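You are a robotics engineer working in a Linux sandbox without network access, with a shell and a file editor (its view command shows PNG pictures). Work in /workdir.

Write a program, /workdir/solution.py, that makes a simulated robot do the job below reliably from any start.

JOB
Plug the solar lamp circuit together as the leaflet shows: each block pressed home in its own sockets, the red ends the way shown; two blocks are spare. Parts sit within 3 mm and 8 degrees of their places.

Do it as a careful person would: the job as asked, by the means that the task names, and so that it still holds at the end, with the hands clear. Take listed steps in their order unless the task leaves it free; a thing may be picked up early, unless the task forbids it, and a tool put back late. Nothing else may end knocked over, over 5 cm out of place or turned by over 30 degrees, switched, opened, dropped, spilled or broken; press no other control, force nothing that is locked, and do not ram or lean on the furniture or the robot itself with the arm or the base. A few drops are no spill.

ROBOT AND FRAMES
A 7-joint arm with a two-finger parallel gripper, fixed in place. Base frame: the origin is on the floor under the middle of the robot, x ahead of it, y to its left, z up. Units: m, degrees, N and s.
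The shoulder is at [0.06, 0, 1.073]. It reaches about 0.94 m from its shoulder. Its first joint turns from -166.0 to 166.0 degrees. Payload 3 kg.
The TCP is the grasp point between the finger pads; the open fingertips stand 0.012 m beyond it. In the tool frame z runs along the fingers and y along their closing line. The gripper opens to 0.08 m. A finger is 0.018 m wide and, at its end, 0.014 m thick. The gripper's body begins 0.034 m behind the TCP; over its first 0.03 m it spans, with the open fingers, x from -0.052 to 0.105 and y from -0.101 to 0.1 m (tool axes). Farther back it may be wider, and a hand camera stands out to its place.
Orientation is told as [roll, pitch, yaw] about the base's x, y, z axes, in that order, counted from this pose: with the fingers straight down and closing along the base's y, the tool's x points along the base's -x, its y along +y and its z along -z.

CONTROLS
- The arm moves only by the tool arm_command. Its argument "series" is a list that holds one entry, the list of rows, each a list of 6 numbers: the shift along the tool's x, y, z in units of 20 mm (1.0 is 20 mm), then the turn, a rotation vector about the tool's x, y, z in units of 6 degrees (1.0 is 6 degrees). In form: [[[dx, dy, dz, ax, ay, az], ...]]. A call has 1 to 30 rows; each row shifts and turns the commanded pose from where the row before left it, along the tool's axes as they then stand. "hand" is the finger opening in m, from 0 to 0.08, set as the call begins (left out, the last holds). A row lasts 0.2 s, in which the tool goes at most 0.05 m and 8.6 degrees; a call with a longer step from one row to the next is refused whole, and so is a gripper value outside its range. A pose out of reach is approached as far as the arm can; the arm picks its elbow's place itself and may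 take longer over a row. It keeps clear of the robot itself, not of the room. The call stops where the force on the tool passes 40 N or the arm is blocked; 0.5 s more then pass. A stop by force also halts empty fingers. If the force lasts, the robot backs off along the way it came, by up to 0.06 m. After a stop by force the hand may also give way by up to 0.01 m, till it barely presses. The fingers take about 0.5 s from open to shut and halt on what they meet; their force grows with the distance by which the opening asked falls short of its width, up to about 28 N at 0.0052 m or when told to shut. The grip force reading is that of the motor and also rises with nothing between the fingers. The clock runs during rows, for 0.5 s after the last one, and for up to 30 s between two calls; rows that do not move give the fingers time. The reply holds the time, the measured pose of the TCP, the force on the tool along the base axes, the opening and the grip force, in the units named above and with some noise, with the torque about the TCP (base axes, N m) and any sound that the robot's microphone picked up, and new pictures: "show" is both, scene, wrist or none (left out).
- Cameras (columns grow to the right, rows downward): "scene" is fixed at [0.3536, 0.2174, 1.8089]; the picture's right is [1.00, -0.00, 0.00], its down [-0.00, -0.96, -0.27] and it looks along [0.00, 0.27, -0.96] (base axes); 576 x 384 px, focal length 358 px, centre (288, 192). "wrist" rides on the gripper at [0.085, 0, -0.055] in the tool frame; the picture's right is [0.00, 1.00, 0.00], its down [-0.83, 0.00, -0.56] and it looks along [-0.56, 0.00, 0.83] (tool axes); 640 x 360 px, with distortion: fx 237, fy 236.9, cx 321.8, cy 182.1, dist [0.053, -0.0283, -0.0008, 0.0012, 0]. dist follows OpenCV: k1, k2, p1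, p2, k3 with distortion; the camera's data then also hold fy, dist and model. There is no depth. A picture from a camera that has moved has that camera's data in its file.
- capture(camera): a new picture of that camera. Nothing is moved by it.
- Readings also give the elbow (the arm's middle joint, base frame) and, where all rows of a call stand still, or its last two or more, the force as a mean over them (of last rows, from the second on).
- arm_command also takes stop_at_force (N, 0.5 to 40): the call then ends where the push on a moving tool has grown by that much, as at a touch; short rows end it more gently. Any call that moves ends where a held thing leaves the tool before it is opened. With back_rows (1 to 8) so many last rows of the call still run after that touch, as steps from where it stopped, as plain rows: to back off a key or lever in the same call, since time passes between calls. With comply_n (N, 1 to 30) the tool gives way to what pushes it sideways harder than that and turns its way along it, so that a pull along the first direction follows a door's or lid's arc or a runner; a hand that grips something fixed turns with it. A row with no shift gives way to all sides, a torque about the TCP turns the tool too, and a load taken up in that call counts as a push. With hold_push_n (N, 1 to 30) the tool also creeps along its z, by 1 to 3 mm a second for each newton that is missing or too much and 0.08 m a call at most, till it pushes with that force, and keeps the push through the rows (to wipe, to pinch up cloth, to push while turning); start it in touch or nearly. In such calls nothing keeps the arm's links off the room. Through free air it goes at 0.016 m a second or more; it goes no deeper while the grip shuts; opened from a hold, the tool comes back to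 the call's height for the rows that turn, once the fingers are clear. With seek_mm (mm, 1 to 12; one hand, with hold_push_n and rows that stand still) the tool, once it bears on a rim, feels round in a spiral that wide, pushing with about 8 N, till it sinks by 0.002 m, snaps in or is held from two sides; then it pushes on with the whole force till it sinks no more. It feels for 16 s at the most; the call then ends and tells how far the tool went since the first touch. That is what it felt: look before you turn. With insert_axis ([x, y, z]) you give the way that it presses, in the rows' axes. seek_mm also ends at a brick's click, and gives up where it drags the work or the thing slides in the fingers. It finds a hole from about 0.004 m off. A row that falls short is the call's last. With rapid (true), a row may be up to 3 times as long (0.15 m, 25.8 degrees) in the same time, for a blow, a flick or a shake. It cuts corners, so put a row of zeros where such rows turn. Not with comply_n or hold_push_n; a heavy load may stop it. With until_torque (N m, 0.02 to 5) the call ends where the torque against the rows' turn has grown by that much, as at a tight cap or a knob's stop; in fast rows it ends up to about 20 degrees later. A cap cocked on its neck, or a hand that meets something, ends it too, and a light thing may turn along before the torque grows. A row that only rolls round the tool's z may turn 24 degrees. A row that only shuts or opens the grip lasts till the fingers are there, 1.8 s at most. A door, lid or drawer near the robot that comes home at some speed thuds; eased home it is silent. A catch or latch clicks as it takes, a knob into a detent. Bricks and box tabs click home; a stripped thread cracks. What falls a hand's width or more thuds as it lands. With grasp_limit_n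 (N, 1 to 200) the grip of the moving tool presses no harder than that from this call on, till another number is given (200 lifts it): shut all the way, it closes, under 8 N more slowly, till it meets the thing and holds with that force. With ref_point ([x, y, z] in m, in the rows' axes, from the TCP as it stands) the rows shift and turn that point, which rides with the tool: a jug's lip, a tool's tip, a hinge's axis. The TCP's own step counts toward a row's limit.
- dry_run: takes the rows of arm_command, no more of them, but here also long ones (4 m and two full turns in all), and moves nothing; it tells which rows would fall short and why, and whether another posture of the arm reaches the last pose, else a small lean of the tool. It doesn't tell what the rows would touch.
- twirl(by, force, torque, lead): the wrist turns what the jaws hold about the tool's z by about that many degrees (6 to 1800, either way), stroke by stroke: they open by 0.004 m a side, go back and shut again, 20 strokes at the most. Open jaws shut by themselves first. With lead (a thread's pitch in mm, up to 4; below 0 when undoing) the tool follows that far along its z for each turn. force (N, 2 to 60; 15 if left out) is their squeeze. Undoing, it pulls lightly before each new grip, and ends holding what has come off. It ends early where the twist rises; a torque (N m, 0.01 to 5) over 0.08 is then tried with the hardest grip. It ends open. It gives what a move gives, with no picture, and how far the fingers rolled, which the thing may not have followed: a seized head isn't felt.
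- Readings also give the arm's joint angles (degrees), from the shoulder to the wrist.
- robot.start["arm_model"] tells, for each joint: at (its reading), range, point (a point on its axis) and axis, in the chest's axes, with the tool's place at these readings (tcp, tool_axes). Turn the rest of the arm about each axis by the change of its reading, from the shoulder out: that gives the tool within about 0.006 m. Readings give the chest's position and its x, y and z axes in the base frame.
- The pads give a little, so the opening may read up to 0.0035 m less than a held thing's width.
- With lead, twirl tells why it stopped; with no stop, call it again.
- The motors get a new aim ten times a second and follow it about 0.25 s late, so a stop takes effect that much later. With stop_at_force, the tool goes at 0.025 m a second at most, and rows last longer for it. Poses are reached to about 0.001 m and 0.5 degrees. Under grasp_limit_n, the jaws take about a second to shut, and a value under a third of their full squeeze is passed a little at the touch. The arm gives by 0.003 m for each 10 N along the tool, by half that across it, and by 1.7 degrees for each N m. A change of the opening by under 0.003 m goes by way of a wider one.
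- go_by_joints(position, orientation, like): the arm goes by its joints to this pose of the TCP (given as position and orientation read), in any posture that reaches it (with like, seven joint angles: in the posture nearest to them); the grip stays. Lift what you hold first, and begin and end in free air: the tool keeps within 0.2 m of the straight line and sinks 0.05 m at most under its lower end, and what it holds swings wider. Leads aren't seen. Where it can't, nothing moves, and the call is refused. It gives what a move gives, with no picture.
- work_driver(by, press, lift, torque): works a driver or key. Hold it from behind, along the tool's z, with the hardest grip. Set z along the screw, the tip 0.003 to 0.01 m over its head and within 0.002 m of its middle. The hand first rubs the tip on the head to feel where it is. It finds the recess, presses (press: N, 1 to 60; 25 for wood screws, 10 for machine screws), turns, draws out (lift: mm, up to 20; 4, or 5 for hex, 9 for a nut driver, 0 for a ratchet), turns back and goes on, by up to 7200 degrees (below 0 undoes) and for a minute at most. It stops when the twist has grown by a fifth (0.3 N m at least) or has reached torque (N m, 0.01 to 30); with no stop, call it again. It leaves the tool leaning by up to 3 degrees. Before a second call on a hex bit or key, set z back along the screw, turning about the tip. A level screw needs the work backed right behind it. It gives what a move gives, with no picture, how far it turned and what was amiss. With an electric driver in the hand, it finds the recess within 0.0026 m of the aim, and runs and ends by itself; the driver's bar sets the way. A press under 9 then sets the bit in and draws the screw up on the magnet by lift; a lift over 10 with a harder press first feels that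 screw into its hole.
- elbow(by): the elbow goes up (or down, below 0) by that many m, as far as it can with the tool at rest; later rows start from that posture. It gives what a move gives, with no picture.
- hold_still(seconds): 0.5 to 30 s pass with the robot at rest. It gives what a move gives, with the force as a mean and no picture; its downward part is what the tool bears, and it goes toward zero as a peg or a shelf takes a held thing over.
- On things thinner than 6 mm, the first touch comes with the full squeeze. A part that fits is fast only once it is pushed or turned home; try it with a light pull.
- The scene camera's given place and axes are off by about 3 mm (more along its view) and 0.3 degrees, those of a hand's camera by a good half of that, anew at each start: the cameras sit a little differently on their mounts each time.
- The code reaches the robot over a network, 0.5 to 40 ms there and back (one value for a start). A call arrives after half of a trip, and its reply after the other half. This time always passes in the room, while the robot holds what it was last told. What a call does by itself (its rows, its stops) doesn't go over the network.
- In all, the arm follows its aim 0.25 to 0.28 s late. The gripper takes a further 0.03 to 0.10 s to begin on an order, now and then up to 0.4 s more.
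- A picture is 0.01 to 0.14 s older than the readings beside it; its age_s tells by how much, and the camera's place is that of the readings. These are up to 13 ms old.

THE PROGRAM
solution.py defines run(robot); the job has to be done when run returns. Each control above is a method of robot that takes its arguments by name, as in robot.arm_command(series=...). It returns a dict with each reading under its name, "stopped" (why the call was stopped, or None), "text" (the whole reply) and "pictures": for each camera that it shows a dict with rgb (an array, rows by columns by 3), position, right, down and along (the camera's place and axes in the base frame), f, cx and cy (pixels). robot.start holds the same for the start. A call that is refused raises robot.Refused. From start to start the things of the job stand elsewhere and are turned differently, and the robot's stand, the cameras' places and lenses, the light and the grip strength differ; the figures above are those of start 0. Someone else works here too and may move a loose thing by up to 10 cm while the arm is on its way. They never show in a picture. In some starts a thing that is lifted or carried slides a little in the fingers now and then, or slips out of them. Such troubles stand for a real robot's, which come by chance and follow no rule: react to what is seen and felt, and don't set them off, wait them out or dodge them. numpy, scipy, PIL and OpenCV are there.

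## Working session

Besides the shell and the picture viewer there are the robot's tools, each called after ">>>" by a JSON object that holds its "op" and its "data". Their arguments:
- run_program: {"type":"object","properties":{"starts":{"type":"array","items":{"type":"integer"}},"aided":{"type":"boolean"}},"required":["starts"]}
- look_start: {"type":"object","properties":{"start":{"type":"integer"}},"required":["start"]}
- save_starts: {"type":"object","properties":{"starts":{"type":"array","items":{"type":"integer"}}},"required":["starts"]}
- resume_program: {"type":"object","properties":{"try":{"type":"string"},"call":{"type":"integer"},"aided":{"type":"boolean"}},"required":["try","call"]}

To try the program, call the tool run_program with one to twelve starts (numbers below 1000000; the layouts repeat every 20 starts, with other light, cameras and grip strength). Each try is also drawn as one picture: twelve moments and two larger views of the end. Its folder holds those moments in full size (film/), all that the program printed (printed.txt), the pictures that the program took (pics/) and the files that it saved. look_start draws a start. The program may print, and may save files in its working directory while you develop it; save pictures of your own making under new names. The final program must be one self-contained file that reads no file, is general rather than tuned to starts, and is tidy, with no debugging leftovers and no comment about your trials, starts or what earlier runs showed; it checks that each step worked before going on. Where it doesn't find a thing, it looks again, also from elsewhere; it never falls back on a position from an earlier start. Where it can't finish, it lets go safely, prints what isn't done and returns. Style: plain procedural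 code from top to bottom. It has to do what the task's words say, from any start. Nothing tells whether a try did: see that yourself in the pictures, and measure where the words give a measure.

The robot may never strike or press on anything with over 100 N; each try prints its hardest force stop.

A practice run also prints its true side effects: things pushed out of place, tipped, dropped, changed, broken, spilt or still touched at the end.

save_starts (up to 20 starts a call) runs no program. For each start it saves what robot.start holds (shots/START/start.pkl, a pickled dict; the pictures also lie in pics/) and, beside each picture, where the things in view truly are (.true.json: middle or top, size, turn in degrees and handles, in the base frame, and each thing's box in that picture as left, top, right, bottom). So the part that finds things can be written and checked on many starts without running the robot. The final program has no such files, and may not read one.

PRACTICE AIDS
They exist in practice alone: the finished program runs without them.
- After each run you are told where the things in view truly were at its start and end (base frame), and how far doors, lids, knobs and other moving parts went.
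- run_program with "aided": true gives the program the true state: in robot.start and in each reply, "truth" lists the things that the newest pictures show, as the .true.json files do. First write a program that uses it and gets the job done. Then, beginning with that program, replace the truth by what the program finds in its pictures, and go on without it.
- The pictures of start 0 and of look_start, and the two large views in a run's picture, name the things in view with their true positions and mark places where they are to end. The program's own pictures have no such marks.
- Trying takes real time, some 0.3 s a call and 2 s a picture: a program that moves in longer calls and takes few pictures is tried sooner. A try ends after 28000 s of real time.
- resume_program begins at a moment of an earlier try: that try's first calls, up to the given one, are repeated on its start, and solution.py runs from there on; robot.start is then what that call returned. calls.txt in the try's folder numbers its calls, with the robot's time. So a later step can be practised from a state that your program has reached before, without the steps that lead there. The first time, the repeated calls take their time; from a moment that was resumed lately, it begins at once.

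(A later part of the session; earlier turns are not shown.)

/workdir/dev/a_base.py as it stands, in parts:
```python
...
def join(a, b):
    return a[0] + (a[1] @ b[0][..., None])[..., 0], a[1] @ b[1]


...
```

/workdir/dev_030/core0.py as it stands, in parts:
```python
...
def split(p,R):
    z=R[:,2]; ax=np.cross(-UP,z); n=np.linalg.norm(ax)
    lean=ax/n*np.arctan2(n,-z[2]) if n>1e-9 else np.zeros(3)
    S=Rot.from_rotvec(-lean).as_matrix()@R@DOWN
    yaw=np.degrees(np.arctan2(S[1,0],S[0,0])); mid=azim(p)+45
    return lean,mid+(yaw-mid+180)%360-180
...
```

```bash
cd /workdir; sed -n 795,1036p solution.py
```

```text
# The gripper's body, the camera and the last link, in mm in the tool's frame, each a little too large.
HAND = np.vstack([corners(np.array(low) * MM, np.array(high) * MM, step * MM) for low, high, step in (
    ((-25, -105, -50), (25, 105, -31.5), 9), ((-35, -105, -103), (35, 105, -47), 14),
    ((-54, -23, -85), (-30, 23, -43), 9), ((25, -23, -85), (97, 23, -46), 9), ((97, -23, -90), (108, 23, -59), 9),
    ((-50, -50, -150), (50, 50, -100), 25), ((-80, -80, -260), (80, 80, -150), 32))]).astype(np.float32)


def hand_points(width, opening):
    """Points on the hand, with the room that the fingers sweep between two openings."""
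    boxes = zip(finger_boxes(width), finger_boxes(opening))
    fingers = [corners(np.min([*shut, *wide], 0), np.max([*shut, *wide], 0), 6 * MM) for shut, wide in boxes]
    return np.vstack([*fingers, HAND]).astype(np.float32)


def cells(points):
    return (points[..., :2] - now.bench[0][:2].astype(np.float32)) / np.float32(CELL) + MAP_CELLS // 2


def height_map(without=(), leaflet_margin=0.006, tight=False):
    """The heights of all that stands about, seen from above and, unless it is to be tight, widened by the clearance."""
    solids = [place(pose, corners(*box)) for name, pose, box in scenery() if name != "leaflet"]
    solids += [place(block.pose, corners(*box)) for block in now.blocks for box in SHAPES[block.kind].boxes
               if not any(block is other for other in without)]
    side, slope = SHEET[1][0] + leaflet_margin + now.leaflet_doubt, 1 / np.tan(np.radians(SHEET_LEAN))
    solids += [place(now.leaflet, corners((-side, (top - 0.005) * slope - leaflet_margin, 0), (side, LEAFLET_FOOT[1][1] + 0.1, top)))
               for top in np.arange(0.005, 0.275 + leaflet_margin, 0.005)]
    solids.append(now.shoulder + turn(Z, np.arange(0, 360, 20)) @ [0.14, 0, 0.15])
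    heights = np.zeros((MAP_CELLS, MAP_CELLS), np.float32)
    for points in sorted(solids, key=lambda points: points[:, 2].max()):
        cv2.fillConvexPoly(heights, cv2.convexHull((cells(points) * 16).round().astype(np.int32)), float(points[:, 2].max()), shift=4)
    return heights - MM if tight else cv2.dilate(heights, cv2.getStructuringElement(cv2.MORPH_ELLIPSE, (5, 5)))


def above(heights, points):
    col, row = np.moveaxis(np.clip(cells(points) + 0.5, 0, MAP_CELLS - 1).astype(int), -1, 0)
    return points[..., 2] - heights[row, col]


def is_clear(heights, poses, points):
    """For each tool pose, whether these points of the hand stay clear of the map."""
    clear = np.ones(len(poses[0]), bool)
    for part in np.array_split(points, 1 + len(points) // 200):
        some = poses[0][clear].astype(np.float32), poses[1][clear].astype(np.float32)
        clear[clear] = above(heights, place(some, part)).min(1) > CLEARANCE
    return clear


def ease(heights, poses):
    """For each tool pose, the degrees left to a joint's limit; below 0 out of reach or with the forearm in the way."""
    if not len(poses[0]):
        return np.zeros(0)
    spare, angles = reach(poses)
    joints = forward(angles)[0]
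    forearm = joints[:, 4, None] + np.linspace(0, 1, 6)[:, None] * (joints[:, 3] - joints[:, 4])[:, None]
    skin = forearm[:, :, None] + 0.07 * np.array([X, -X, Y, -Y, -Z, *(turn(Z, np.arange(45, 360, 90)) @ (X - Z) * 0.71)])
    own = np.linalg.norm((skin - now.shoulder)[..., :2], axis=-1) < 0.16
    return np.where(((above(heights, skin) > 0) | own).all((1, 2)), spare, -1)


def take(poses, which):
    return poses[0][which], poses[1][which]


def stack(way):
    return np.array([pose[0] for pose in way]), np.array([pose[1] for pose in way])


def carried():
    """Points on the hand as it is now and on what it holds."""
    points = hand_points(now.reply["gripper_width"], now.reply["gripper_width"])
    if not now.held:
        return points
    shape = SHAPES[now.held.kind]
    return np.vstack([points, place(now.held.pose, shape.tips), place(now.held.pose, shape.faces[::3, :3])])


def in_free_air(poses, points):
    """The poses, raised as far as it takes for these points to pass over any block."""
    lowest = poses[0][..., 2] + (poses[1][..., 2, :] @ points.T).min(-1)
    return poses[0] + Z * np.maximum(0, now.bench[0][2] + FREE_AIR - lowest)[..., None], poses[1]


# ---------------------------------------------------------------- moving

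class Setback(Exception):
    """A step went otherwise than planned."""


def send(way, **options):
    """Runs the tool from where it is through these poses and lets it settle. Tells whether it got through."""
    way, start = list(way) + [way[-1]] * 2, tool_pose()
    while way:
        part, way = way[:30], way[30:]
        asked = {name: value for name, value in options.items() if name != "show" or not way}
        try:
            now.reply = now.robot.arm_command(series=[rows_for(start, part)], **asked)
        except now.robot.Refused as refusal:
            print("A move was refused:", refusal)
            return False
        if "wrist" in now.reply["pictures"] and not now.reply["stopped"]:
            now.correction = join(inverse(read_pose()), join(camera_pose(now.reply["pictures"]["wrist"]), inverse(CAMERA)))
        now.snapped = now.snapped or "snap" in str(now.reply.get("heard"))
        if now.reply["stopped"]:
            return False
        start = part[-1]
    return True


def wait(rows=1, **options):
    send([tool_pose()] * rows, **options)


def slide(pose, step=0.035, **options):
    return send(line(tool_pose(), pose, step), **options)


def approach(pose, direction, gaps, within=3 * MM, **options):
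    """Nears a pose from one side by stages, each of which takes out what the last one left over.
    A touch on the last few millimetres only ends the approach."""
    for number, gap in enumerate([*gaps, gaps[-1], gaps[-1]]):
        goal = pose[0] + direction * gap, pose[1]
        miss = np.linalg.norm(goal[0] - tool_pose()[0])
        if number >= len(gaps) and miss < within:
            break
        if not slide(goal, 0.02 if miss > 0.012 else 0.003, stop_at_force=4, **options):
            if np.linalg.norm(pose[0] - tool_pose()[0]) > 3 * MM:
                raise Setback("the hand met something")
            slide(raised(tool_pose(), MM))
            return
    if np.linalg.norm(goal[0] - tool_pose()[0]) > 3 * MM or angle_between(tool_pose()[1], pose[1]) > 3:
        raise Setback("the arm didn't get there")


def would_reach(way):
    some = [way[k] for k in np.unique(np.linspace(0, len(way) - 1, 30).round().astype(int))]
    try:
        reply = now.robot.dry_run(series=[rows_for(tool_pose(), some)])
    except now.robot.Refused:
        return False
    return not reply.get("would fall short")


def at_home(pose):
    """Upright over the near side of the board, with about the same bearing and the same spin."""
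    spot = local(now.bench, now.shoulder + turn(Z, heading(pose[0] - now.shoulder)) @ [0.46, 0, 0])
    return place(now.bench, np.clip(spot, (-0.35, -0.15, 0.13), (0.35, -0.08, 0.13))), turn(Z, lean_and_spin(pose)[1]) @ FINGERS_DOWN


def route(goal, then=()):
    """A way through free air to a pose from which the arm also reaches the poses that follow, or None."""
    points = carried()
    start = in_free_air(tool_pose(), points)
    for stops, margin in (([], 0.03), ([at_home(start)], 0.03), ([at_home(start), at_home(goal)], 0.003)):
        stops = [start, *stops, goal]
        way = [in_free_air(pose, points) for a, b in zip(stops, stops[1:]) for pose in line(a, b, 0.034)]
        heights = height_map(leaflet_margin=margin)
        good = is_clear(heights, stack(way), points) & (ease(heights, stack(way)) >= 0)
        if good[min(4, good.argmax()):].all() and good[-1] and would_reach(way + list(then)):
            return way
    return None


def rise():
    """Lifts the hand into free air. With a block in it, it slants away from the table's edge if there is room for that."""
    start, points = tool_pose(), carried()
    top = in_free_air(start, points)
    if top[0][2] < start[0][2] + 3 * MM:
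        return
    way, inward = line(start, top, 0.02), SAFE_INSIDE - local(now.bench, start[0])[1]
    if now.held and inward > 0.02 and len(way) > 1:
        heights = height_map()
        for part in (1, 0.5):
            goal = top[0] + now.bench[1][:, 1] * inward * part, top[1]
            swept = stack(line(raised(start, 0.007), goal, 0.004))
            if is_clear(heights, swept, points).all() and ease(heights, swept).min() > 2:
                way = way[:1] + line(way[0], goal, 0.025)
                break
    if not send(way):
        raise Setback("the lift was stopped")


def unwind():
    """Takes the arm by its joints into its usual posture, well above the bench; False if there is no room for that.
    The wrist can come to lie the other way round, and from there few straight ways lead on."""
    spot, upright = raised(at_home(tool_pose()), 0.08)
    slide((spot, tool_pose()[1]))
    for rot in turn(Z, [0, 60, -60]) @ upright:
        (spare,), (usual,) = reach(one((spot, rot)))
        swept = forward(np.linspace(now.reply["joint angles"], usual, 30))[2]
        if spare > 10 and is_clear(height_map(leaflet_margin=0.05) + 0.04, swept, carried()).all():
            angles = Rotation.from_matrix(rot @ FINGERS_DOWN).as_euler("xyz", degrees=True)
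            try:
                now.reply = now.robot.go_by_joints(position=spot.tolist(), orientation=angles.tolist(), like=usual.tolist())
                return not now.reply["stopped"]
            except now.robot.Refused as refusal:
                print("A move was refused:", refusal)
    return False


def travel(goal, then=(), **options):
    """Goes through free air to a pose; False, with the hand in free air, if there is no way."""
    rise()
    if abs(now.reply["joint angles"][2]) > 20:
        now.reply = now.robot.elbow(by=0.2)
    way = route(goal, then)
    if way is None and not would_reach(line(tool_pose(), at_home(tool_pose()))) and unwind():
        way = route(goal, then)
    if way is None:
        return False
    if not send(line(tool_pose(), way[0])[:-1] + way, **options):
        raise Setback("the arm was stopped on its way")
    return True


def look():
    """A picture from where the hand is."""
    if "wrist" not in now.reply["pictures"] or now.reply["stopped"]:
        wait(show="wrist")
    return make_view(now.reply)


# ---------------------------------------------------------------- looking round

NUMBER_OF = {kind: 6 if kind == "link" else 1 for kind in KINDS}
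TWINS = {"lamp": "spare lamp", "spare lamp": "lamp"}


def aimed(target, distance, yaw, dip):
    """The tool pose from which the camera looks at a point, down by an angle and back toward the hand."""
    rot = turn(Z, yaw) @ turn(Y, dip - CAMERA_DIP) @ FINGERS_DOWN
    return target - rot @ (CAMERA_ALONG * distance + CAMERA_AT), rot


def view_from(poses):
    """A picture from the first of these poses that the hand can get to, as a list of one or none."""
    heights = height_map()
    for pose in poses:
        pose = in_free_air(pose, carried())
        if ease(heights, one(pose))[0] > 5 and is_clear(heights, one(pose), carried())[0] and travel(pose, show="wrist"):
            return [look()]
    return []
```

```bash
cd /workdir; python3 dev/build.py; md5sum solution.py; cat dev/lg.sh; sed -n 1,60p dev/build.py
```

```text
1890 lines
1cddfe81a2146620267261968d03e902  solution.py
#!/bin/bash
# usage: lg.sh run [from] [to]
grep -v "sighted\|\] panel\|stopped stopped in row .*changed by\|left over\|\] load" /workdir/runs/$1/log.txt | awk -F'[][ ]' -v a=${2:-0} -v b=${3:-99999} '$2>=a && $2<=b' | sed 's/np.int64//; s/  */ /g' | cut -c1-150
import glob,sys,re
src=''.join(open(f).read() for f in sorted(glob.glob('/workdir/dev/[a-h]_*.py')))
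if 'final' in sys.argv: src=''.join(l for l in src.splitlines(True) if not re.match(r'\s*(trace|keep)\(',l))
else: src+=open('/workdir/dev/z_debug.py').read()
compile(src,'s','exec'); open('/workdir/solution.py','w').write(src); print(len(src.splitlines()),'lines')
```

>>> {"op": "run_program", "data": {"starts": [217,219,200]}}

```text
start 217: the program ran to its end; ended at 927 s after 453 calls; force stops 0; side effects: none; picture: runs/038_start217/film.png
truly, at the start (base frame, m): solar block middle [0.037, 0.792, 0.769], turned -58.0 degrees; diode block middle [0.566, 0.543, 0.78], turned -16.0 degrees; capacitor block middle [0.274, 0.815, 0.782], turned -108.0 degrees; fuse block middle [0.707, 0.349, 0.78], turned -27.0 degrees; resistor block middle [0.179, 0.712, 0.78], turned -98.0 degrees; lamp block middle [0.736, 0.432, 0.765], turned -2.0 degrees; link block middle [0.198, 0.581, 0.777], turned -166.0 degrees; link block middle [0.569, 0.486, 0.777], turned 125.0 degrees; link block middle [0.452, 0.374, 0.779], turned -179.0 degrees; link block middle [0.462, 0.264, 0.777], turned 159.0 degrees; link block middle [0.289, 0.47, 0.777], turned -159.0 degrees; link block middle [0.615, 0.279, 0.777], turned 161.0 degrees; spare resistor block middle [0.59, 0.245, 0.782], turned -45.0 degrees; socket panel middle [0.403, 0.544, 0.77], turned -45.0 degrees; circuit work board middle [0.385, 0.527, 0.762], turned -45.0 degrees
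truly, at the end (base frame, m): solar block middle [0.36, 0.628, 0.786], turned 45.0 degrees; diode block middle [0.402, 0.628, 0.788], turned 135.0 degrees; capacitor block middle [0.402, 0.586, 0.791], turned 45.0 degrees; fuse block middle [0.445, 0.586, 0.788], turned 135.0 degrees; resistor block middle [0.487, 0.501, 0.788], turned -135.0 degrees; lamp block middle [0.445, 0.459, 0.791], turned 45.0 degrees; link block middle [0.318, 0.586, 0.785], turned -135.0 degrees; link block middle [0.487, 0.544, 0.785], turned 135.0 degrees; link block middle [0.403, 0.459, 0.785], turned -45.0 degrees; link block middle [0.318, 0.543, 0.785], turned -44.0 degrees; link block middle [0.36, 0.501, 0.785], turned -45.0 degrees; link block middle [0.36, 0.543, 0.785], turned -135.0 degrees; socket panel middle [0.402, 0.543, 0.77], turned -45.0 degrees; circuit work board middle [0.385, 0.527, 0.762], turned -45.0 degrees; circuit leaflet middle [0.626, 0.757, 0.883], turned -28.0 degrees; spare lamp block middle [0.227, 0.777, 0.785], turned -45.0 degrees
All twelve blocks are plugged in.

start 219: the program ran to its end; ended at 1252 s after 609 calls; force stops 0; side effects: none; picture: runs/038_start219/film.png
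truly, at the start (base frame, m): solar block middle [0.22, 0.719, 0.778], turned -106.0 degrees; diode block middle [0.484, 0.513, 0.771], turned 132.0 degrees; capacitor block middle [-0.044, 0.593, 0.766], turned -113.0 degrees; fuse block middle [0.353, 0.237, 0.78], turned -154.0 degrees; resistor block middle [0.104, 0.48, 0.78], turned -133.0 degrees; lamp block middle [0.479, 0.327, 0.768], turned 130.0 degrees; link block middle [0.217, 0.826, 0.765], turned -140.0 degrees; link block middle [0.448, 0.554, 0.768], turned -125.0 degrees; link block middle [-0.064, 0.803, 0.768], turned -20.0 degrees; link block middle [0.453, 0.298, 0.777], turned -74.0 degrees; link block middle [-0.138, 0.728, 0.768], turned -81.0 degrees; link block middle [0.204, 0.375, 0.777], turned -83.0 degrees; spare resistor block middle [0.448, 0.245, 0.782], turned -45.0 degrees; socket panel middle [0.262, 0.544, 0.77], turned -45.0 degrees
truly, at the end (base frame, m): solar block middle [0.219, 0.629, 0.786], turned 45.0 degrees; diode block middle [0.261, 0.628, 0.788], turned 135.0 degrees; capacitor block middle [0.261, 0.586, 0.791], turned 45.0 degrees; fuse block middle [0.303, 0.586, 0.788], turned -45.0 degrees; resistor block middle [0.346, 0.501, 0.788], turned 45.0 degrees; lamp block middle [0.303, 0.459, 0.791], turned 44.0 degrees; link block middle [0.346, 0.543, 0.785], turned 135.0 degrees; link block middle [0.261, 0.459, 0.785], turned -46.0 degrees; link block middle [0.218, 0.544, 0.785], turned -135.0 degrees; link block middle [0.176, 0.544, 0.785], turned -45.0 degrees; link block middle [0.176, 0.586, 0.785], turned 45.0 degrees; link block middle [0.218, 0.501, 0.785], turned -45.0 degrees; socket panel middle [0.261, 0.544, 0.77], turned -45.0 degrees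; circuit work board middle [0.244, 0.527, 0.762], turned -45.0 degrees; circuit leaflet middle [0.473, 0.745, 0.883], turned -48.0 degrees; spare lamp block middle [0.086, 0.777, 0.785], turned -45.0 degrees
Setback: the link block has slid in the fingers
Setback: the link block doesn't go in
Setback: the arm was stopped on its way
The fuse block has slipped out.
All twelve blocks are plugged in.

start 200: the program ran to its end; ended at 811 s after 393 calls; force stops 0; side effects: none; picture: runs/038_start200/film.png
truly, at the start (base frame, m): solar block middle [0.153, 0.699, 0.778], turned -132.0 degrees; diode block middle [0.305, 0.544, 0.78], turned -146.0 degrees; capacitor block middle [0.288, 0.798, 0.784], turned 75.0 degrees; fuse block middle [0.566, 0.272, 0.78], turned -149.0 degrees; resistor block middle [0.12, 0.66, 0.78], turned 169.0 degrees; lamp block middle [0.508, 0.319, 0.783], turned -119.0 degrees; link block middle [0.17, 0.629, 0.777], turned 0.0 degrees; link block middle [0.687, 0.395, 0.777], turned -165.0 degrees; link block middle [0.092, 0.735, 0.777], turned 134.0 degrees; link block middle [0.713, 0.44, 0.777], turned -67.0 degrees; link block middle [0.307, 0.746, 0.779], turned -68.0 degrees; link block middle [0.716, 0.496, 0.768], turned -180.0 degrees; spare resistor block middle [0.59, 0.315, 0.782], turned -45.0 degrees; circuit work board middle [0.385, 0.598, 0.762], turned -45.0 degrees; socket panel middle [0.403, 0.615, 0.77], turned -45.0 degrees
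truly, at the end (base frame, m): solar block middle [0.361, 0.7, 0.786], turned 45.0 degrees; diode block middle [0.403, 0.7, 0.788], turned 135.0 degrees; capacitor block middle [0.403, 0.657, 0.791], turned 45.0 degrees; fuse block middle [0.445, 0.657, 0.788], turned 135.0 degrees; resistor block middle [0.488, 0.572, 0.788], turned -136.0 degrees; lamp block middle [0.445, 0.53, 0.791], turned 44.0 degrees; link block middle [0.318, 0.615, 0.785], turned -45.0 degrees; link block middle [0.403, 0.53, 0.785], turned 135.0 degrees; link block middle [0.36, 0.572, 0.785], turned 135.0 degrees; link block middle [0.36, 0.615, 0.785], turned 45.0 degrees; link block middle [0.318, 0.657, 0.785], turned 45.0 degrees; link block middle [0.488, 0.615, 0.785], turned -45.0 degrees; socket panel middle [0.403, 0.615, 0.77], turned -45.0 degrees; circuit work board middle [0.385, 0.598, 0.762], turned -45.0 degrees; circuit leaflet middle [0.563, 0.843, 0.883], turned -52.0 degrees; spare lamp block middle [0.227, 0.848, 0.785], turned -45.0 degrees
All twelve blocks are plugged in.
```

```bash
cd /workdir; dev/lg.sh 038_start219 | grep -n -i "setback\|slip\|go in\|stopped" | head -30; awk '{print $4,$5,$6,$7}' runs/037_start217/calls.txt | sort | uniq -c; ls runs/037_start217/pics | head -8; cat runs/037_start217/pics/$(ls runs/037_start217/pics | grep json | sed -n 20p)
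```

```text
12:[54 135s] stopped stopped in row 3: it sank and bears again, or is held from two sides; the commanded pose is now the measured one [1.0, 1.0, 0.4]
26:[81 198s] stopped stopped in row 3: it sank and bears again, or is held from two sides; the commanded pose is now the measured one [0.6, -0.2, -0.1]
39:[111 261s] stopped stopped in row 3: it sank and bears again, or is held from two sides; the commanded pose is now the measured one [0.4, 0.4, -0.6]
65:[170 388s] stopped stopped in row 3: it sank and bears again, or is held from two sides; the commanded pose is now the measured one [-0.3, 1.3, 0.7]
84:[224 495s] SETBACK the link block has slid in the fingers
105:[249 545s] SETBACK the link block doesn't go in
141:[341 723s] stopped stopped in row 3: it sank and bears again, or is held from two sides; the commanded pose is now the measured one [-0.4, 1.9, 0.1]
152:[363 764s] stopped stopped in row 7: the held thing left the tool; the commanded pose is now the measured one [-2.2, 1.9, -1.4]
153:[363 764s] SETBACK the arm was stopped on its way
170:[425 883s] stopped stopped in row 3: it sank and bears again, or is held from two sides; the commanded pose is now the measured one [-0.1, 0.0, 1.7]
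    333 arm_command   
     87 dry_run   
     27 elbow   
000_scene.json
000_scene.png
000_wrist.json
000_wrist.png
002_wrist.json
002_wrist.png
005_wrist.json
005_wrist.png
{"position": [0.3852, 0.2957, 0.893], "right": [0.3704, 0.9289, -0.0016], "down": [0.7679, -0.3053, 0.5631], "along": [0.5226, -0.2097, -0.8264], "f": 237.0, "cx": 321.8, "cy": 182.1, "fy": 236.9, "dist": [0.053, -0.0283, -0.0008, 0.0012, 0], "model": "radial", "age_s": 0.082}
```

View /workdir/runs/037_start217/film.png

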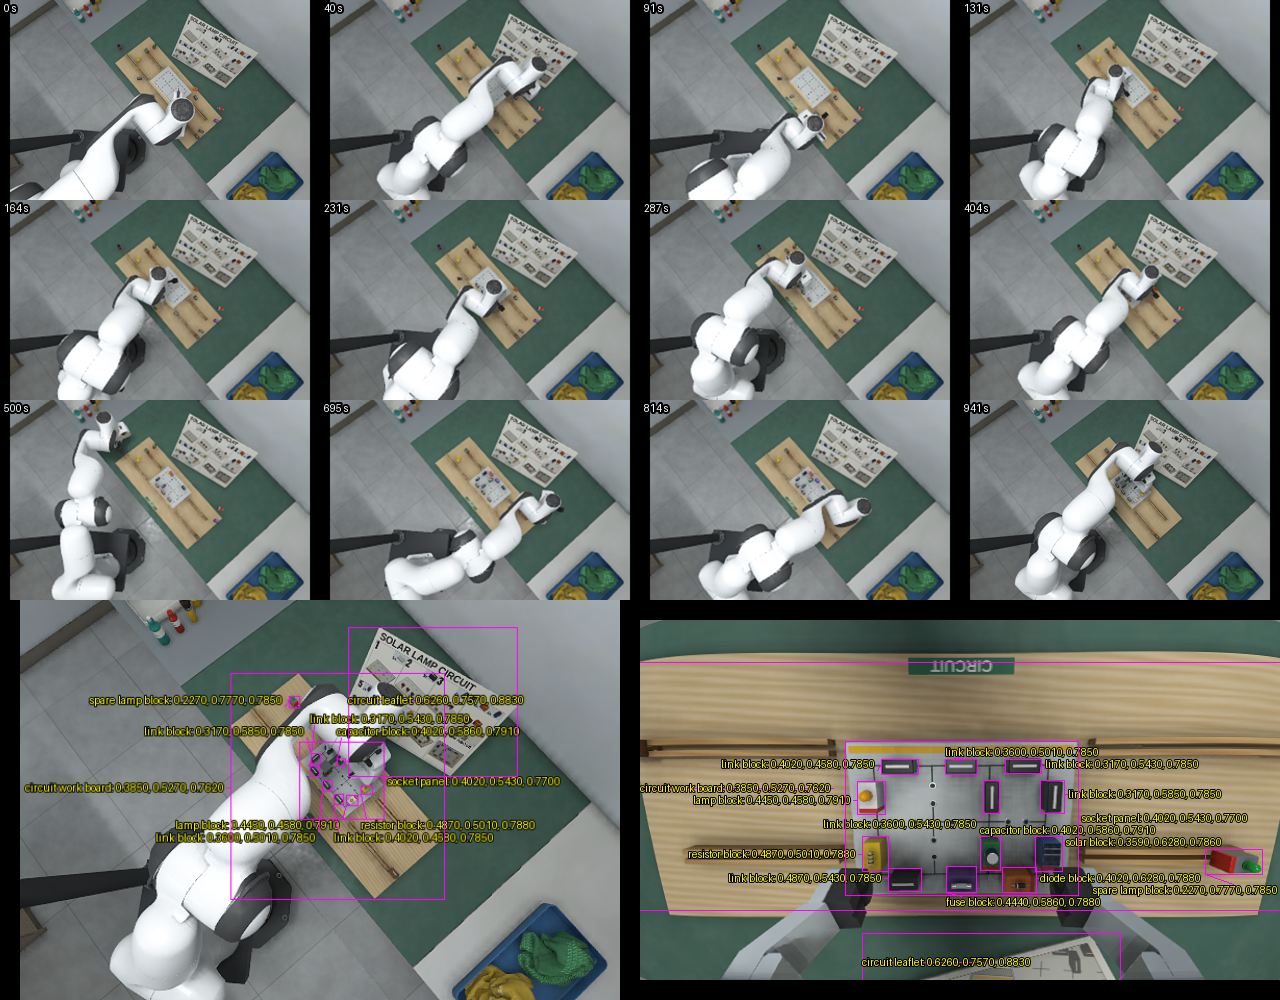

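```bash
cd /workdir; dev/lg.sh 038_start219 200 300; ls runs/038_start219; ls runs/038_start219/pics | sed -n 1,400p | grep png | tr '\n' ' '
```

```text
[207 459s] inspected link 7.5 [ 0.18 -0.009 -0.007] [-1. 0. 0.] 48.1
[211 470s] grasp True [ -0.4 -0.9 -0. -25. ] 0.026 [-6.9 0. 8.8] -1.1
[211 470s] hover link 9.9 1783 [ 0.328 -0.666 0. ]
[216 479s] grip link True -25 0.014 0.014 23.6 [-0.6 -0. 1. ]
[218 482s] held link 99 [-0.1 -0.8 1. ] far 29 [ 1.5 -2.1 0.1]
[218 482s] deliver link False [0.256 0.04 0.009] [0. 0. 1.] 65.0
[222 491s] held link 101 [ 0. -0.1 0.4] far 24 [-6.5 5.7 11.7]
[224 495s] held link 96 [-0.1 -0.1 0.1] far 30 [-6.5 5.5 9.4]
[224 495s] SETBACK the link block has slid in the fingers
[226 498s] held link 142 [-0. 0. 0.2] far 1 [-0. 0.7 7. ]
[226 498s] deliver link True [0.06 0.059 0.011] [0. 0. 1.] 59.4
[229 507s] sockets 4 4
[229 507s] held link 123 [-0. 0. 0.3] far 17 [ 2.9 -0.5 10.9]
[231 511s] sockets 5 5
[231 511s] held link 124 [0. 0. 0.3] far 16 [ 2.9 -0.5 10.7]
[234 516s] short link [0.7 0.7 8. ] False the force on the tool changed by
[234 516s] short link [0.7 0.7 8. ] False the force on the tool changed by
[235 518s] short link [-0.6 0.4 6.5] False the force on the tool changed by
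[235 518s] short link [-0.6 0.4 6.5] False the force on the tool changed by
[237 521s] held link 122 [-0.1 -0.3 0.5] far 4 [0.3 0.1 7.5]
[240 527s] short link [ 0.9 -0.5 4. ] False : the force on the tool changed b
[240 527s] short link [ 0.9 -0.5 4. ] False : the force on the tool changed b
[241 529s] short link [ 1.1 -0.8 -5.6] False None
[241 529s] short link [ 1.1 -0.8 -5.6] False None
[243 533s] held link 123 [-0.1 -0.3 0.5] far 4 [0.3 0.1 7.2]
[247 540s] short link [0.5 0.2 4.5] False : the force on the tool changed b
[247 540s] short link [0.5 0.2 4.5] False : the force on the tool changed b
[248 542s] short link [ 0.8 -0.1 -5.6] False None
[248 542s] short link [ 0.8 -0.1 -5.6] False None
[249 545s] SETBACK the link block doesn't go in
[251 547s] deliver link False [0.08 0.05 0.015] [-1. 0. 0.] 30.7
[256 559s] short link [ 0.2 0. -0.2] False : the force on the tool changed b
[266 576s] inspected link 6.2 [0.087 0.05 0.015] [-1. 0. 0.] -28.2
[268 583s] grasp True [ -0.7 -0.7 -0. -30. ] 0.026 [-3.6 0. 7.8] -1.7
[268 583s] hover link 10.2 2427 [ 0.421 -0.603 0. ]
[273 590s] grip link True -30 0.014 0.014 23.7 [-0.282 0.962 0.18 ]
[275 593s] held link 138 [-0.1 0. -0. ] far 3 [-0.3 -0.3 -4.5]
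[275 593s] deliver link True [0.06 0.06 0.011] [0. 0. 1.] 60.0
[277 600s] held link 123 [-0.1 0. 0.2] far 7 [-2.6 3.5 13.8]
[279 604s] held link 126 [-0.2 0.1 0.2] far 5 [-2.6 3.5 13.8]
[283 611s] short link [-0.2 -0.6 1.3] True : the force on the tool changed b
[283 611s] short link [-0.2 -0.6 1.3] True : the force on the tool changed b
[284 612s] snapped None
[288 618s] seated link 3.3 1365 0
[294 631s] inspected diode 8.6 [ 0.179 0.135 -0.006] [0. 0. 1.] 132.2
[296 636s] grasp True [-0.671 0.741 0. 0. ] 0.042 [0. 0. 5.] -2.1
[296 636s] hover diode 8.9 2490 [-0.19 -0.535 0. ]
calls.txt
film
film.png
kept.pkl
log.txt
pics
printed.txt
solution.py
000_scene.png 000_wrist.png 002_wrist.png 006_wrist.png 008_wrist.png 011_wrist.png 013_wrist.png 017_wrist.png 021_wrist.png 024_wrist.png 026_wrist.png 029_wrist.png 031_wrist.png 034_wrist.png 036_wrist.png 039_wrist.png 042_wrist.png 045_wrist.png 047_wrist.png 051_wrist.png 059_wrist.png 061_wrist.png 064_wrist.png 071_wrist.png 076_wrist.png 078_wrist.png 081_wrist.png 083_wrist.png 087_wrist.png 094_wrist.png 096_wrist.png 099_wrist.png 105_wrist.png 109_wrist.png 111_wrist.png 115_wrist.png 117_wrist.png 120_wrist.png 128_wrist.png 130_wrist.png 133_wrist.png 140_wrist.png 144_wrist.png 147_wrist.png 150_wrist.png 152_wrist.png 156_wrist.png 163_wrist.png 167_wrist.png 169_wrist.png 173_wrist.png 178_wrist.png 181_wrist.png 183_wrist.png 185_wrist.png 189_wrist.png 195_wrist.png 197_wrist.png 200_wrist.png 205_wrist.png 210_wrist.png 213_wrist.png 215_wrist.png 218_wrist.png 221_wrist.png 227_wrist.png 229_wrist.png 238_wrist.png 241_wrist.png 244_wrist.png 249_wrist.png 256_wrist.png 261_wrist.png 263_wrist.png 265_wrist.png 268_wrist.png 270_wrist.png 277_wrist.png 283_wrist.png 292_wrist.png 294_wrist.png 303_wrist.png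 305_wrist.png 307_wrist.png 310_wrist.png 317_wrist.png 319_wrist.png 321_wrist.png 327_wrist.png 331_wrist.png 333_wrist.png 335_wrist.png 337_wrist.png 339_wrist.png 347_wrist.png 349_wrist.png 351_wrist.png 356_wrist.png 360_wrist.png 362_wrist.png 366_wrist.png 368_wrist.png 370_wrist.png 377_wrist.png 381_wrist.png 383_wrist.png 388_wrist.png 392_wrist.png 394_wrist.png 396_wrist.png 398_wrist.png 401_wrist.png 408_wrist.png 410_wrist.png 413_wrist.png 416_wrist.png 419_wrist.png 422_wrist.png 425_wrist.png 428_wrist.png 431_wrist.png 438_wrist.png 440_wrist.png 449_wrist.png 452_wrist.png 455_wrist.png 457_wrist.png 464_wrist.png 468_wrist.png 470_wrist.png 480_wrist.png 483_wrist.png 485_wrist.png 487_wrist.png 493_wrist.png 495_wrist.png 498_wrist.png 503_wrist.png 507_wrist.png 509_wrist.png 511_wrist.png 514_wrist.png 517_wrist.png 524_wrist.png 526_wrist.png 534_wrist.png 537_wrist.png 539_wrist.png 541_wrist.png 549_wrist.png 552_wrist.png 554_wrist.png 565_wrist.png 568_wrist.png 570_wrist.png 572_wrist.png 579_wrist.png 581_wrist.png 583_wrist.png 588_wrist.png 592_wrist.png 595_wrist.png 597_wrist.png 599_wrist.png 602_wrist.png 610_wrist.png 612_wrist.png 614_wrist.png 619_wrist.png 623_wrist.png 626_wrist.png 628_wrist.png 630_wrist.png 632_wrist.png 640_wrist.png 642_wrist.png 644_wrist.png 648_wrist.png 652_wrist.png 654_wrist.png 656_wrist.png 660_wrist.png 663_wrist.png 
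```

```bash
cd /workdir; cat dev/z_debug.py; cat dev/kept.py; grep -n "trace(\|keep(" dev/[a-h]_*.py | cut -c1-200
```

```text
import pickle, time, traceback
_OUT = open('log.txt', 'w'); _KEPT = []; _T0 = time.process_time()
np.set_printoptions(suppress=True, linewidth=200)
def trace(*a):
    print(f"[{_N[0]} {now.reply['clock']:.0f}s]", *[np.round(x, 3 if np.abs(x).max() < 1 else 1) if isinstance(x, (np.ndarray, float, np.floating)) else x for x in a], file=_OUT, flush=True)
_N = [0]
class _Robot:
    def __init__(s, r): s.r = r; s.start = r.start; s.Refused = r.Refused
    def __getattr__(s, n):
        def f(**k):
            _N[0] += 1; reply = getattr(s.r, n)(**k); reply['n'] = _N[0]
            h = reply.get('heard')
            if h and h != 'snap': trace('HEARD', h)
            return reply
        return f
_make_view = make_view
def make_view(reply, camera='wrist'):
    v = _make_view(reply, camera)
    r = {k: x for k, x in reply.items() if k not in ('pictures', 'text', 'arm_model')}
    r['pictures'] = {camera: {**reply['pictures'][camera], 'rgb': cv2.imencode('.jpg', reply['pictures'][camera]['rgb'], [cv2.IMWRITE_JPEG_QUALITY, 98, cv2.IMWRITE_JPEG_SAMPLING_FACTOR, cv2.IMWRITE_JPEG_SAMPLING_FACTOR_444])[1]}}
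    v.raw = r
    return v
def _state(): return pickle.dumps({k: x for k, x in vars(now).items() if k not in ('robot', 'reply')})
def keep(tag, views, *a):
    _KEPT.append((tag, _N[0], [v.raw for v in (views if isinstance(views, list) else [views])], _state(), pickle.dumps(a)))
_run = run
def run(robot):
    try: _run(_Robot(robot))
    except Exception: trace('CRASH', traceback.format_exc()); raise
    finally:
        trace('END cpu', round(time.process_time() - _T0), 'left', len(steps_left())); pickle.dump(_KEPT, open('kept.pkl', 'wb'))
exec(open('/workdir/dev/t_blk.py').read())
def kept(run):
    K=pickle.load(open(f'/workdir/runs/{run}/kept.pkl','rb')); s=int(run.split('start')[1].split('_')[0])%20
    now.robot=SimpleNamespace(start=pickle.load(open(f'/workdir/shots/{s}/start.pkl','rb')))
    return K
def restore(e):
    tag,n,raws,state,a=e; vars(now).update(pickle.loads(state)); V=[]
    for r in raws:
        r={**r,'pictures':{k:{**p,'rgb':cv2.imdecode(p['rgb'],1)} for k,p in r['pictures'].items()}}; now.reply=r; V.append(make_view(r))
    return V,pickle.loads(a)
def label(im,t):
    im=np.ascontiguousarray(im); cv2.putText(im,str(t),(3,12),0,.42,(255,255,0),1,cv2.LINE_AA); return im
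def fitted(kind,pose): return SimpleNamespace(kind=kind,pose=pose)
dev/b_cam.py:134:    trace("sockets", found, looked_for) if found < 0.8 * looked_for or found < 6 else None
dev/b_cam.py:151:    trace("panel", len(fit.fun) // 2, np.median(np.abs(fit.fun)), fit.x * 1000)
dev/c_scene.py:152:    trace("board", local(now.panel, pose[0]), mark)
dev/c_scene.py:159:    trace("leaflet", local(now.bench, pose[0]), mark)
dev/e_room.py:115:            trace("stopped", now.reply["stopped"], now.reply["contact_force"])
dev/e_room.py:138:            trace("met", ((tool_pose()[0] - pose[0]) @ pose[1] * 1000).round(1), np.array(now.reply["contact_force"]) @ pose[1], np.array(now.reply["moment"]) @ pose[1])
dev/e_room.py:139:            keep("met", look(), pose)
dev/e_room.py:144:    trace("left over", ((goal[0] - tool_pose()[0]) * 1000).round(1), round(angle_between(tool_pose()[1], pose[1]), 1), number - len(gaps))
dev/e_room.py:155:    trace("dry", reply["text"][:160]) if reply.get("would fall short") else None
dev/e_room.py:193:                trace("slant", inward * part)
dev/e_room.py:207:        trace("unwind", np.array(now.reply["joint angles"]), usual, spare, above(height_map(leaflet_margin=0.05), place(swept, carried())).min())
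dev/e_room.py:227:        trace("no route", local(now.bench, goal[0]))
dev/f_look.py:80:    keep("survey", wide + views)
dev/f_look.py:88:        trace("rolled", block.kind, block.evidence, rolled.evidence)
dev/f_look.py:120:            trace("sighted", kind, strength, local(now.bench, point), fit and (round(fit.evidence, 2), round(fit.merit)))
dev/f_look.py:149:                trace("gone", block.kind, local(now.bench, block.pose[0]), fit.evidence, fit.pixels)
dev/f_look.py:204:    keep("inspect", views, kind, point)
dev/f_look.py:209:    trace("inspected", kind, block.evidence, local(now.bench, block.pose[0]), block.pose[1][2], heading(block.pose[1][:, 0]))
dev/h_job.py:50:    keep("held", view, held.kind, held.gripped, nudged(held.gripped, kept * units), nudged(held.gripped, slid * units))
dev/h_job.py:51:    trace("held", held.kind, round(kept_rating), kept[[0, 2, 4]].round(1), "far", round(slid_rating - kept_rating), slid[[0, 2, 4]].round(1))
dev/h_job.py:68:    trace("grasp", grasp.exact, np.array(grasp.family), grasp.opening, grasp.held[0] * 1000, grasp.cost)
dev/h_job.py:70:    keep("hover", view, block.kind, block.pose, fit.pose)
dev/h_job.py:71:    trace("hover", block.kind, fit.evidence, round(fit.pixels), (fit.pose[0] - block.pose[0]) * 1000)
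dev/h_job.py:80:    trace("grip", block.kind, grasp.exact, grasp.family[3], width, grasp.width, now.reply["gripper_force"], (tool[0] - grasp.tool[0]) * 1000)
dev/h_job.py:100:    trace("load", push() - unloaded, now.reply.get("mean force"))
dev/h_job.py:130:    trace("short", now.held.kind, (local((tool[0], join(tool, now.held.pose)[1]), tool_pose()[0]) * 1000).round(1), now.snapped, now.reply["stopped"] and now.reply["stopped"][17:50])
dev/h_job.py:198:    trace("snapped", keep("snapped", look(), now.held, join(now.panel, on_panel)))
dev/h_job.py:213:        trace("seated", block.kind, round(judge(block.kind, clear, block.pose).evidence, 1), round(judge(block.kind, clear, block.pose).pixels), red_end_lead(block.kind, clear, block.
dev/h_job.py:214:        keep("seated", views, block)
dev/h_job.py:242:        trace("deliver", held.kind, spot == "slot", local(now.bench, pose[0]), pose[1][2], np.degrees(np.arccos(min(1, -tool[1][2, 2]))))
dev/h_job.py:270:    trace("drag", block.kind, shift * 1000, np.degrees(np.arccos(min(1, -tool[1][2, 2]))))
dev/h_job.py:278:    trace("dragged", (tool_pose()[0] - tool[0]) * 1000, np.array(now.reply["contact_force"]), now.reply["stopped"])
dev/h_job.py:353:            trace("SETBACK", setback)
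```

```bash
cd /workdir; cat > solution.py <<'E'
def run(robot):
    s = robot.start
    print({k: s.get(k) for k in ("clock", "position", "orientation", "contact_force", "gripper_width", "stopped", "heard")})
E
python3 - <<'E'
import re,json,glob
L=[l.split() for l in open('/workdir/runs/037_start217/calls.txt')]
t=[0]+[float(l[1]) for l in L]
out=[]
for i,l in enumerate(L):
    out.append(f"{l[0]}{l[3][0]}{t[i+1]-t[i]:.1f}")
print(' '.join(out))
E
```

```text
1a1.2 2a2.7 3d2.1 4a2.8 5d0.1 6a2.9 7d0.2 8a2.7 9d0.1 10a3.2 11d0.1 12a2.9 13e1.6 14d0.0 15a5.1 16d0.2 17a2.3 18d0.2 19a2.5 20d0.2 21a2.3 22d0.1 23a2.2 24d0.2 25a2.3 26d0.2 27a2.3 28d0.2 29a2.3 30d29.2 31a4.6 32d0.3 33a3.9 34d0.3 35a2.5 36d4.8 37a6.6 38a2.1 39a2.4 40a1.4 41a1.7 42a1.1 43a0.8 44a2.0 45a1.1 46e1.7 47d0.1 48a5.5 49a1.9 50a2.2 51a1.7 52a1.1 53a1.1 54a2.8 55a1.5 56a1.6 57a1.5 58a1.7 59e1.9 60d0.0 61a1.8 62d0.3 63a2.7 64d0.3 65a4.1 66d4.2 67a4.9 68a2.5 69a1.5 70a1.7 71a1.5 72a2.0 73a1.2 74d0.6 75a2.9 76a2.0 77a2.3 78a1.8 79a1.3 80a1.2 81a1.1 82a1.5 83a3.3 84a1.5 85a1.3 86a1.5 87a2.2 88d0.9 89a1.9 90e1.2 91d0.1 92a2.2 93d0.4 94a5.6 95e6.1 96d0.1 97a5.9 98a2.3 99a1.5 100a1.5 101a1.1 102a1.5 103a1.8 104a1.1 105e1.6 106d0.2 107a2.3 108a2.0 109a2.4 110a1.9 111a1.3 112a1.5 113a3.1 114a1.5 115a1.5 116a1.6 117a1.7 118d1.0 119a2.6 120e1.4 121d0.1 122a3.5 123e1.3 124d0.2 125a2.5 126d6.4 127a3.4 128a2.3 129a1.5 130a1.5 131a1.1 132a1.5 133a1.9 134a1.2 135d0.9 136a5.3 137a2.2 138a2.2 139a1.8 140a1.1 141a1.2 142a1.1 143a3.0 144a1.5 145a1.5 146a1.6 147a1.7 148d0.8 149a3.8 150d0.4 151a3.9 152e1.5 153d0.2 154a1.7 155d6.9 156a3.3 157a2.4 158a1.4 159a1.6 160a1.1 161a1.5 162a1.8 163a1.1 164d1.0 165a3.1 166a2.1 167a2.2 168a2.1 169a1.4 170a1.5 171a3.9 172a1.6 173a1.5 174a1.5 175a1.5 176e1.9 177d0.2 178a2.1 179d0.6 180a4.9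 181e1.4 182d0.1 183a2.5 184d6.6 185a4.5 186a2.4 187a1.7 188a1.5 189a1.6 190a1.7 191a1.1 192d0.9 193a1.6 194a2.2 195a2.4 196a1.3 197a1.9 198a1.1 199a1.1 200a3.1 201a1.6 202a1.5 203a1.3 204a1.8 205d1.2 206a1.5 207d0.6 208a3.9 209d0.5 210a3.7 211e6.1 212d0.1 213a2.0 214a2.4 215a1.5 216a1.5 217a1.1 218a1.6 219a1.7 220a1.1 221d1.2 222a5.3 223a2.2 224a2.2 225a2.0 226a1.2 227a3.0 228a1.5 229a1.6 230a1.5 231a1.7 232d1.1 233a3.5 234d0.5 235a4.1 236d0.4 237a6.5 238a0.9 239e5.7 240d0.1 241a3.9 242a2.8 243a1.4 244a1.6 245a1.1 246a1.5 247a1.7 248a1.2 249d1.2 250a4.2 251a2.2 252a2.4 253a1.9 254a1.2 255a2.9 256a1.6 257a1.3 258a1.5 259a1.7 260d1.2 261a3.8 262d0.5 263a4.3 264e1.4 265d0.1 266a4.4 267e9.6 268d0.1 269a1.8 270a2.5 271a1.4 272a1.6 273a1.1 274a1.5 275a1.8 276a1.1 277d0.8 278a5.8 279a2.2 280a2.3 281a1.4 282a2.0 283a1.2 284a1.1 285a1.7 286a3.2 287a1.5 288a1.6 289a1.5 290a1.7 291e2.2 292d0.1 293a2.5 294d0.6 295a3.5 296d0.4 297a6.5 298a1.6 299e7.4 300d0.2 301a1.9 302a2.6 303a1.4 304a1.6 305a1.1 306a1.5 307a1.7 308a1.2 309d1.2 310a6.6 311a1.1 312a2.1 313a2.4 314a1.9 315a1.2 316a1.1 317a1.9 318a3.0 319a1.5 320a1.6 321a1.5 322a1.7 323e2.0 324d0.2 325a3.1 326d0.6 327a4.1 328e1.4 329d0.2 330a6.6 331a1.3 332d3.9 333a1.8 334a3.3 335a1.4 336a1.6 337a1.5 338a1.7 339a1.2 340d3.7 341a2.9 342a1.6 343a3.1 344a3.4 345a1.6 346a1.5 347a1.7 348d0.6 349a1.5 350d0.4 351a2.5 352e1.1 353d0.1 354a6.1 355d4.0 356a4.3 357a3.1 358a1.7 359a1.5 360a1.6 361a2.0 362a1.2 363e2.1 364d0.2 365a6.5 366a1.5 367a2.2 368a2.6 369a2.1 370a1.2 371a1.1 372a1.1 373a3.2 374a1.5 375a1.3 376a1.6 377d1.0 378a3.1 379e1.6 380d0.2 381a2.0 382d0.6 383a4.2 384d7.6 385a3.5 386a2.6 387a1.7 388a1.5 389a1.6 390a1.7 391a1.1 392d1.4 393a3.7 394a2.2 395a2.4 396a2.1 397a1.4 398a1.7 399a3.8 400a1.5 401a1.6 402a1.5 403a2.1 404d1.7 405a3.3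 406d0.6 407a4.5 408e1.4 409d0.2 410a4.1 411e9.9 412d0.3 413a6.5 414a2.6 415a1.7 416a1.5 417a1.2 418a1.5 419a1.7 420a1.2 421d1.2 422a3.2 423a2.3 424a2.2 425a2.2 426a1.1 427a1.2 428a1.7 429a3.3 430a1.6 431a1.5 432a1.5 433a1.7 434e2.4 435d0.1 436a2.6 437d0.5 438a4.4 439e1.3 440d0.2 441a6.6 442a1.7 443e1.4 444d0.1 445a6.0 446a3.4 447a1.1
```

>>> {"op": "resume_program", "data": {"try": "037_start217", "call": 224}}

```text
start 217: the program ran to its end; ended at 464 s after 0 calls; force stops 0; side effects: circuit orange is still touched; picture: runs/039_start217/film.png
truly, at the start (base frame, m): solar block middle [0.037, 0.792, 0.769], turned -58.0 degrees; diode block middle [0.566, 0.543, 0.78], turned -16.0 degrees; capacitor block middle [0.274, 0.815, 0.782], turned -108.0 degrees; fuse block middle [0.707, 0.349, 0.78], turned -27.0 degrees; resistor block middle [0.179, 0.712, 0.78], turned -98.0 degrees; lamp block middle [0.736, 0.432, 0.765], turned -2.0 degrees; link block middle [0.198, 0.581, 0.777], turned -166.0 degrees; link block middle [0.569, 0.486, 0.777], turned 125.0 degrees; link block middle [0.452, 0.374, 0.779], turned -179.0 degrees; link block middle [0.462, 0.264, 0.777], turned 159.0 degrees; link block middle [0.289, 0.47, 0.777], turned -159.0 degrees; link block middle [0.615, 0.279, 0.777], turned 161.0 degrees; spare resistor block middle [0.59, 0.245, 0.782], turned -45.0 degrees; socket panel middle [0.403, 0.544, 0.77], turned -45.0 degrees; circuit work board middle [0.385, 0.527, 0.762], turned -45.0 degrees
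truly, at the end (base frame, m): solar block middle [0.037, 0.792, 0.769], turned -58.0 degrees; diode block middle [0.405, 0.626, 0.808], turned 135.0 degrees; capacitor block middle [0.274, 0.815, 0.782], turned -108.0 degrees; fuse block middle [0.707, 0.349, 0.78], turned -27.0 degrees; resistor block middle [0.179, 0.712, 0.78], turned -98.0 degrees; lamp block middle [0.736, 0.432, 0.765], turned -2.0 degrees; link block middle [0.343, 0.568, 0.788], turned 45.0 degrees; link block middle [0.569, 0.486, 0.777], turned 125.0 degrees; link block middle [0.403, 0.46, 0.786], turned 135.0 degrees; link block middle [0.318, 0.545, 0.785], turned -44.0 degrees; link block middle [0.361, 0.502, 0.785], turned 135.0 degrees; link block middle [0.361, 0.545, 0.785], turned -136.0 degrees; socket panel middle [0.403, 0.545, 0.77], turned -45.0 degrees; circuit work board middle [0.385, 0.527, 0.762], turned -45.0 degrees; spare lamp block middle [0.227, 0.777, 0.785], turned -45.0 degrees; circuit leaflet middle [0.626, 0.757, 0.883], turned -28.0 degrees
{'clock': 463.6, 'position': [0.4033, 0.6292, 0.83], 'orientation': [1.0, 1.8, 134.9], 'contact_force': [-1.1, -0.3, -0.1], 'gripper_width': 0.0169, 'stopped': None, 'heard': None}
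```

```bash
cd /workdir; python3 - <<'E'
import glob,cv2,numpy as np,json
F=sorted(glob.glob('runs/037_start217/pics/*_wrist.png'))
print(len(F), [f.split('/')[-1][:3] for f in F])
E
```

```text
130 ['000', '002', '005', '007', '010', '012', '015', '018', '021', '023', '026', '028', '030', '033', '035', '039', '041', '044', '049', '058', '061', '064', '074', '077', '080', '082', '085', '093', '095', '097', '109', '111', '115', '117', '121', '129', '132', '135', '144', '146', '149', '153', '155', '163', '165', '168', '178', '180', '182', '185', '188', '195', '197', '200', '208', '212', '214', '217', '220', '226', '228', '230', '232', '240', '242', '244', '247', '250', '257', '260', '262', '269', '272', '274', '277', '280', '288', '290', '292', '300', '302', '304', '307', '311', '318', '320', '322', '323', '333', '336', '338', '341', '345', '352', '355', '357', '367', '370', '372', '376', '378', '385', '387', '395', '397', '400', '403', '409', '413', '415', '426', '429', '431', '433', '440', '442', '444', '452', '454', '456', '459', '463', '470', '472', '474', '483', '486', '489', '493', '496']
```

```bash
cd /workdir; python3 - <<'E'
import cv2,numpy as np
N=['185','188','195','197','212','214','217','220','226','244','247','250']
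I=[]
for n in N:
    im=cv2.imread(f'runs/037_start217/pics/{n}_wrist.png'); im=cv2.resize(im,(480,270),interpolation=cv2.INTER_AREA)
    cv2.putText(im,n,(4,16),0,.6,(0,255,255),2); I.append(im)
cv2.imwrite('/tmp/m.png',np.vstack([np.hstack(I[i:i+3]) for i in range(0,12,3)]))
E
```

```text
(no output)
```

View /tmp/m.png

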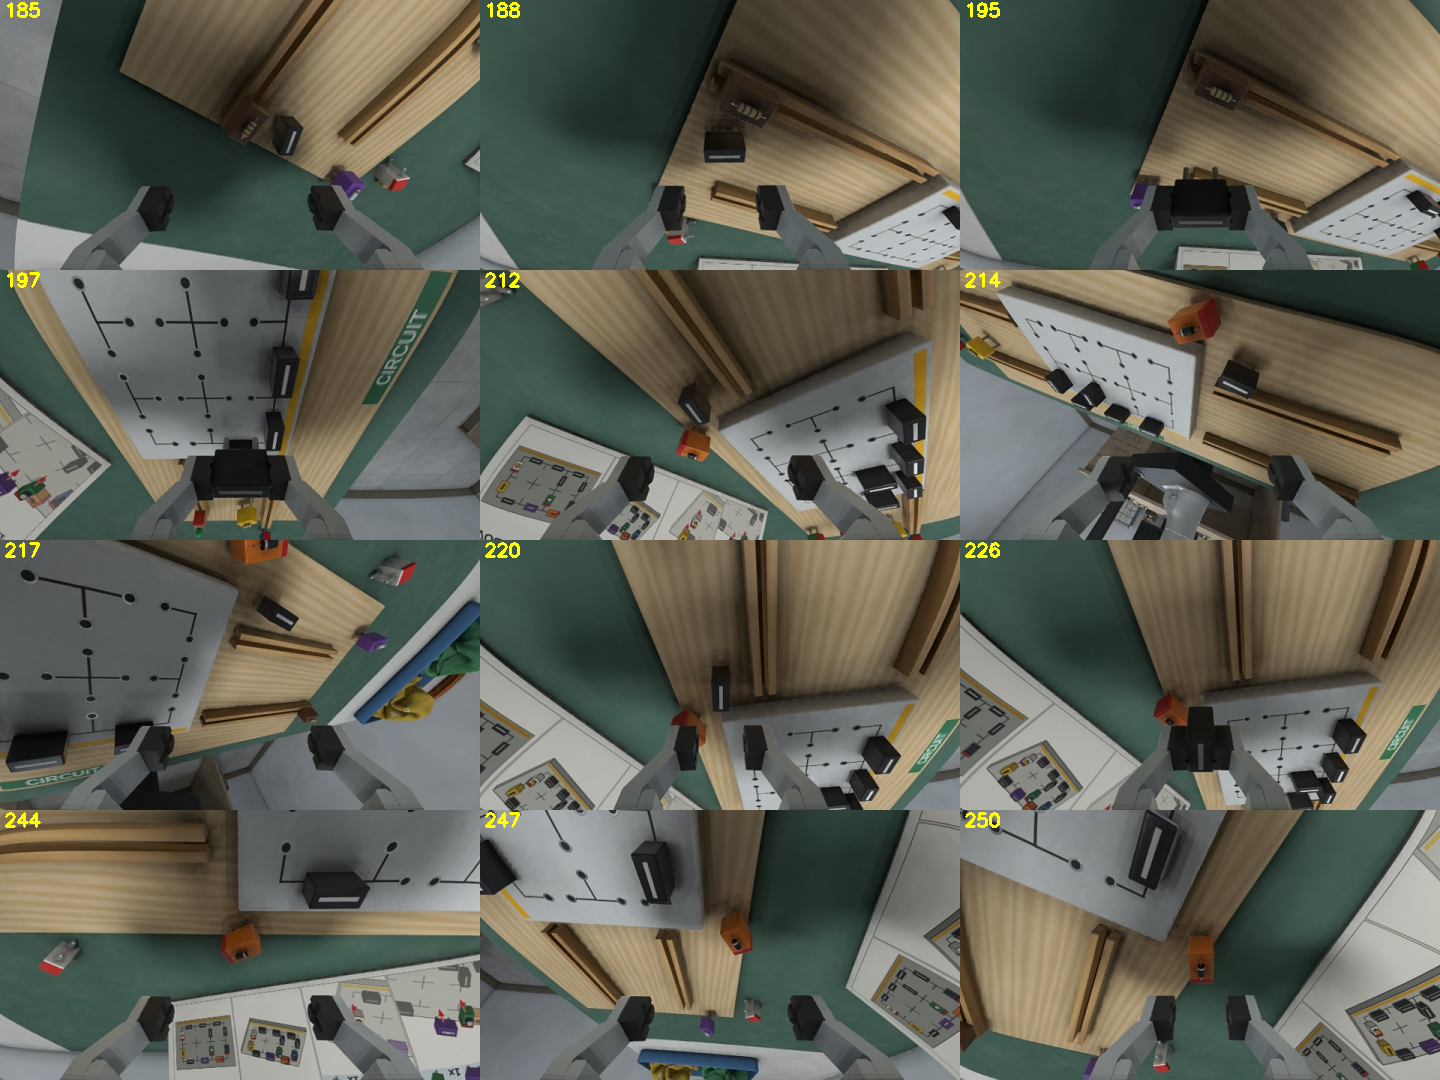

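```bash
cd /workdir; python3 - <<'E'
import cv2,numpy as np
N=['200','208','212','272']
I=[]
for n in N:
    im=cv2.imread(f'runs/037_start217/pics/{n}_wrist.png')
    cv2.putText(im,n,(4,16),0,.6,(0,255,255),2); I.append(im)
cv2.imwrite('/tmp/m.png',np.vstack([np.hstack(I[i:i+2]) for i in range(0,4,2)]))
E
```

```text
(no output)
```

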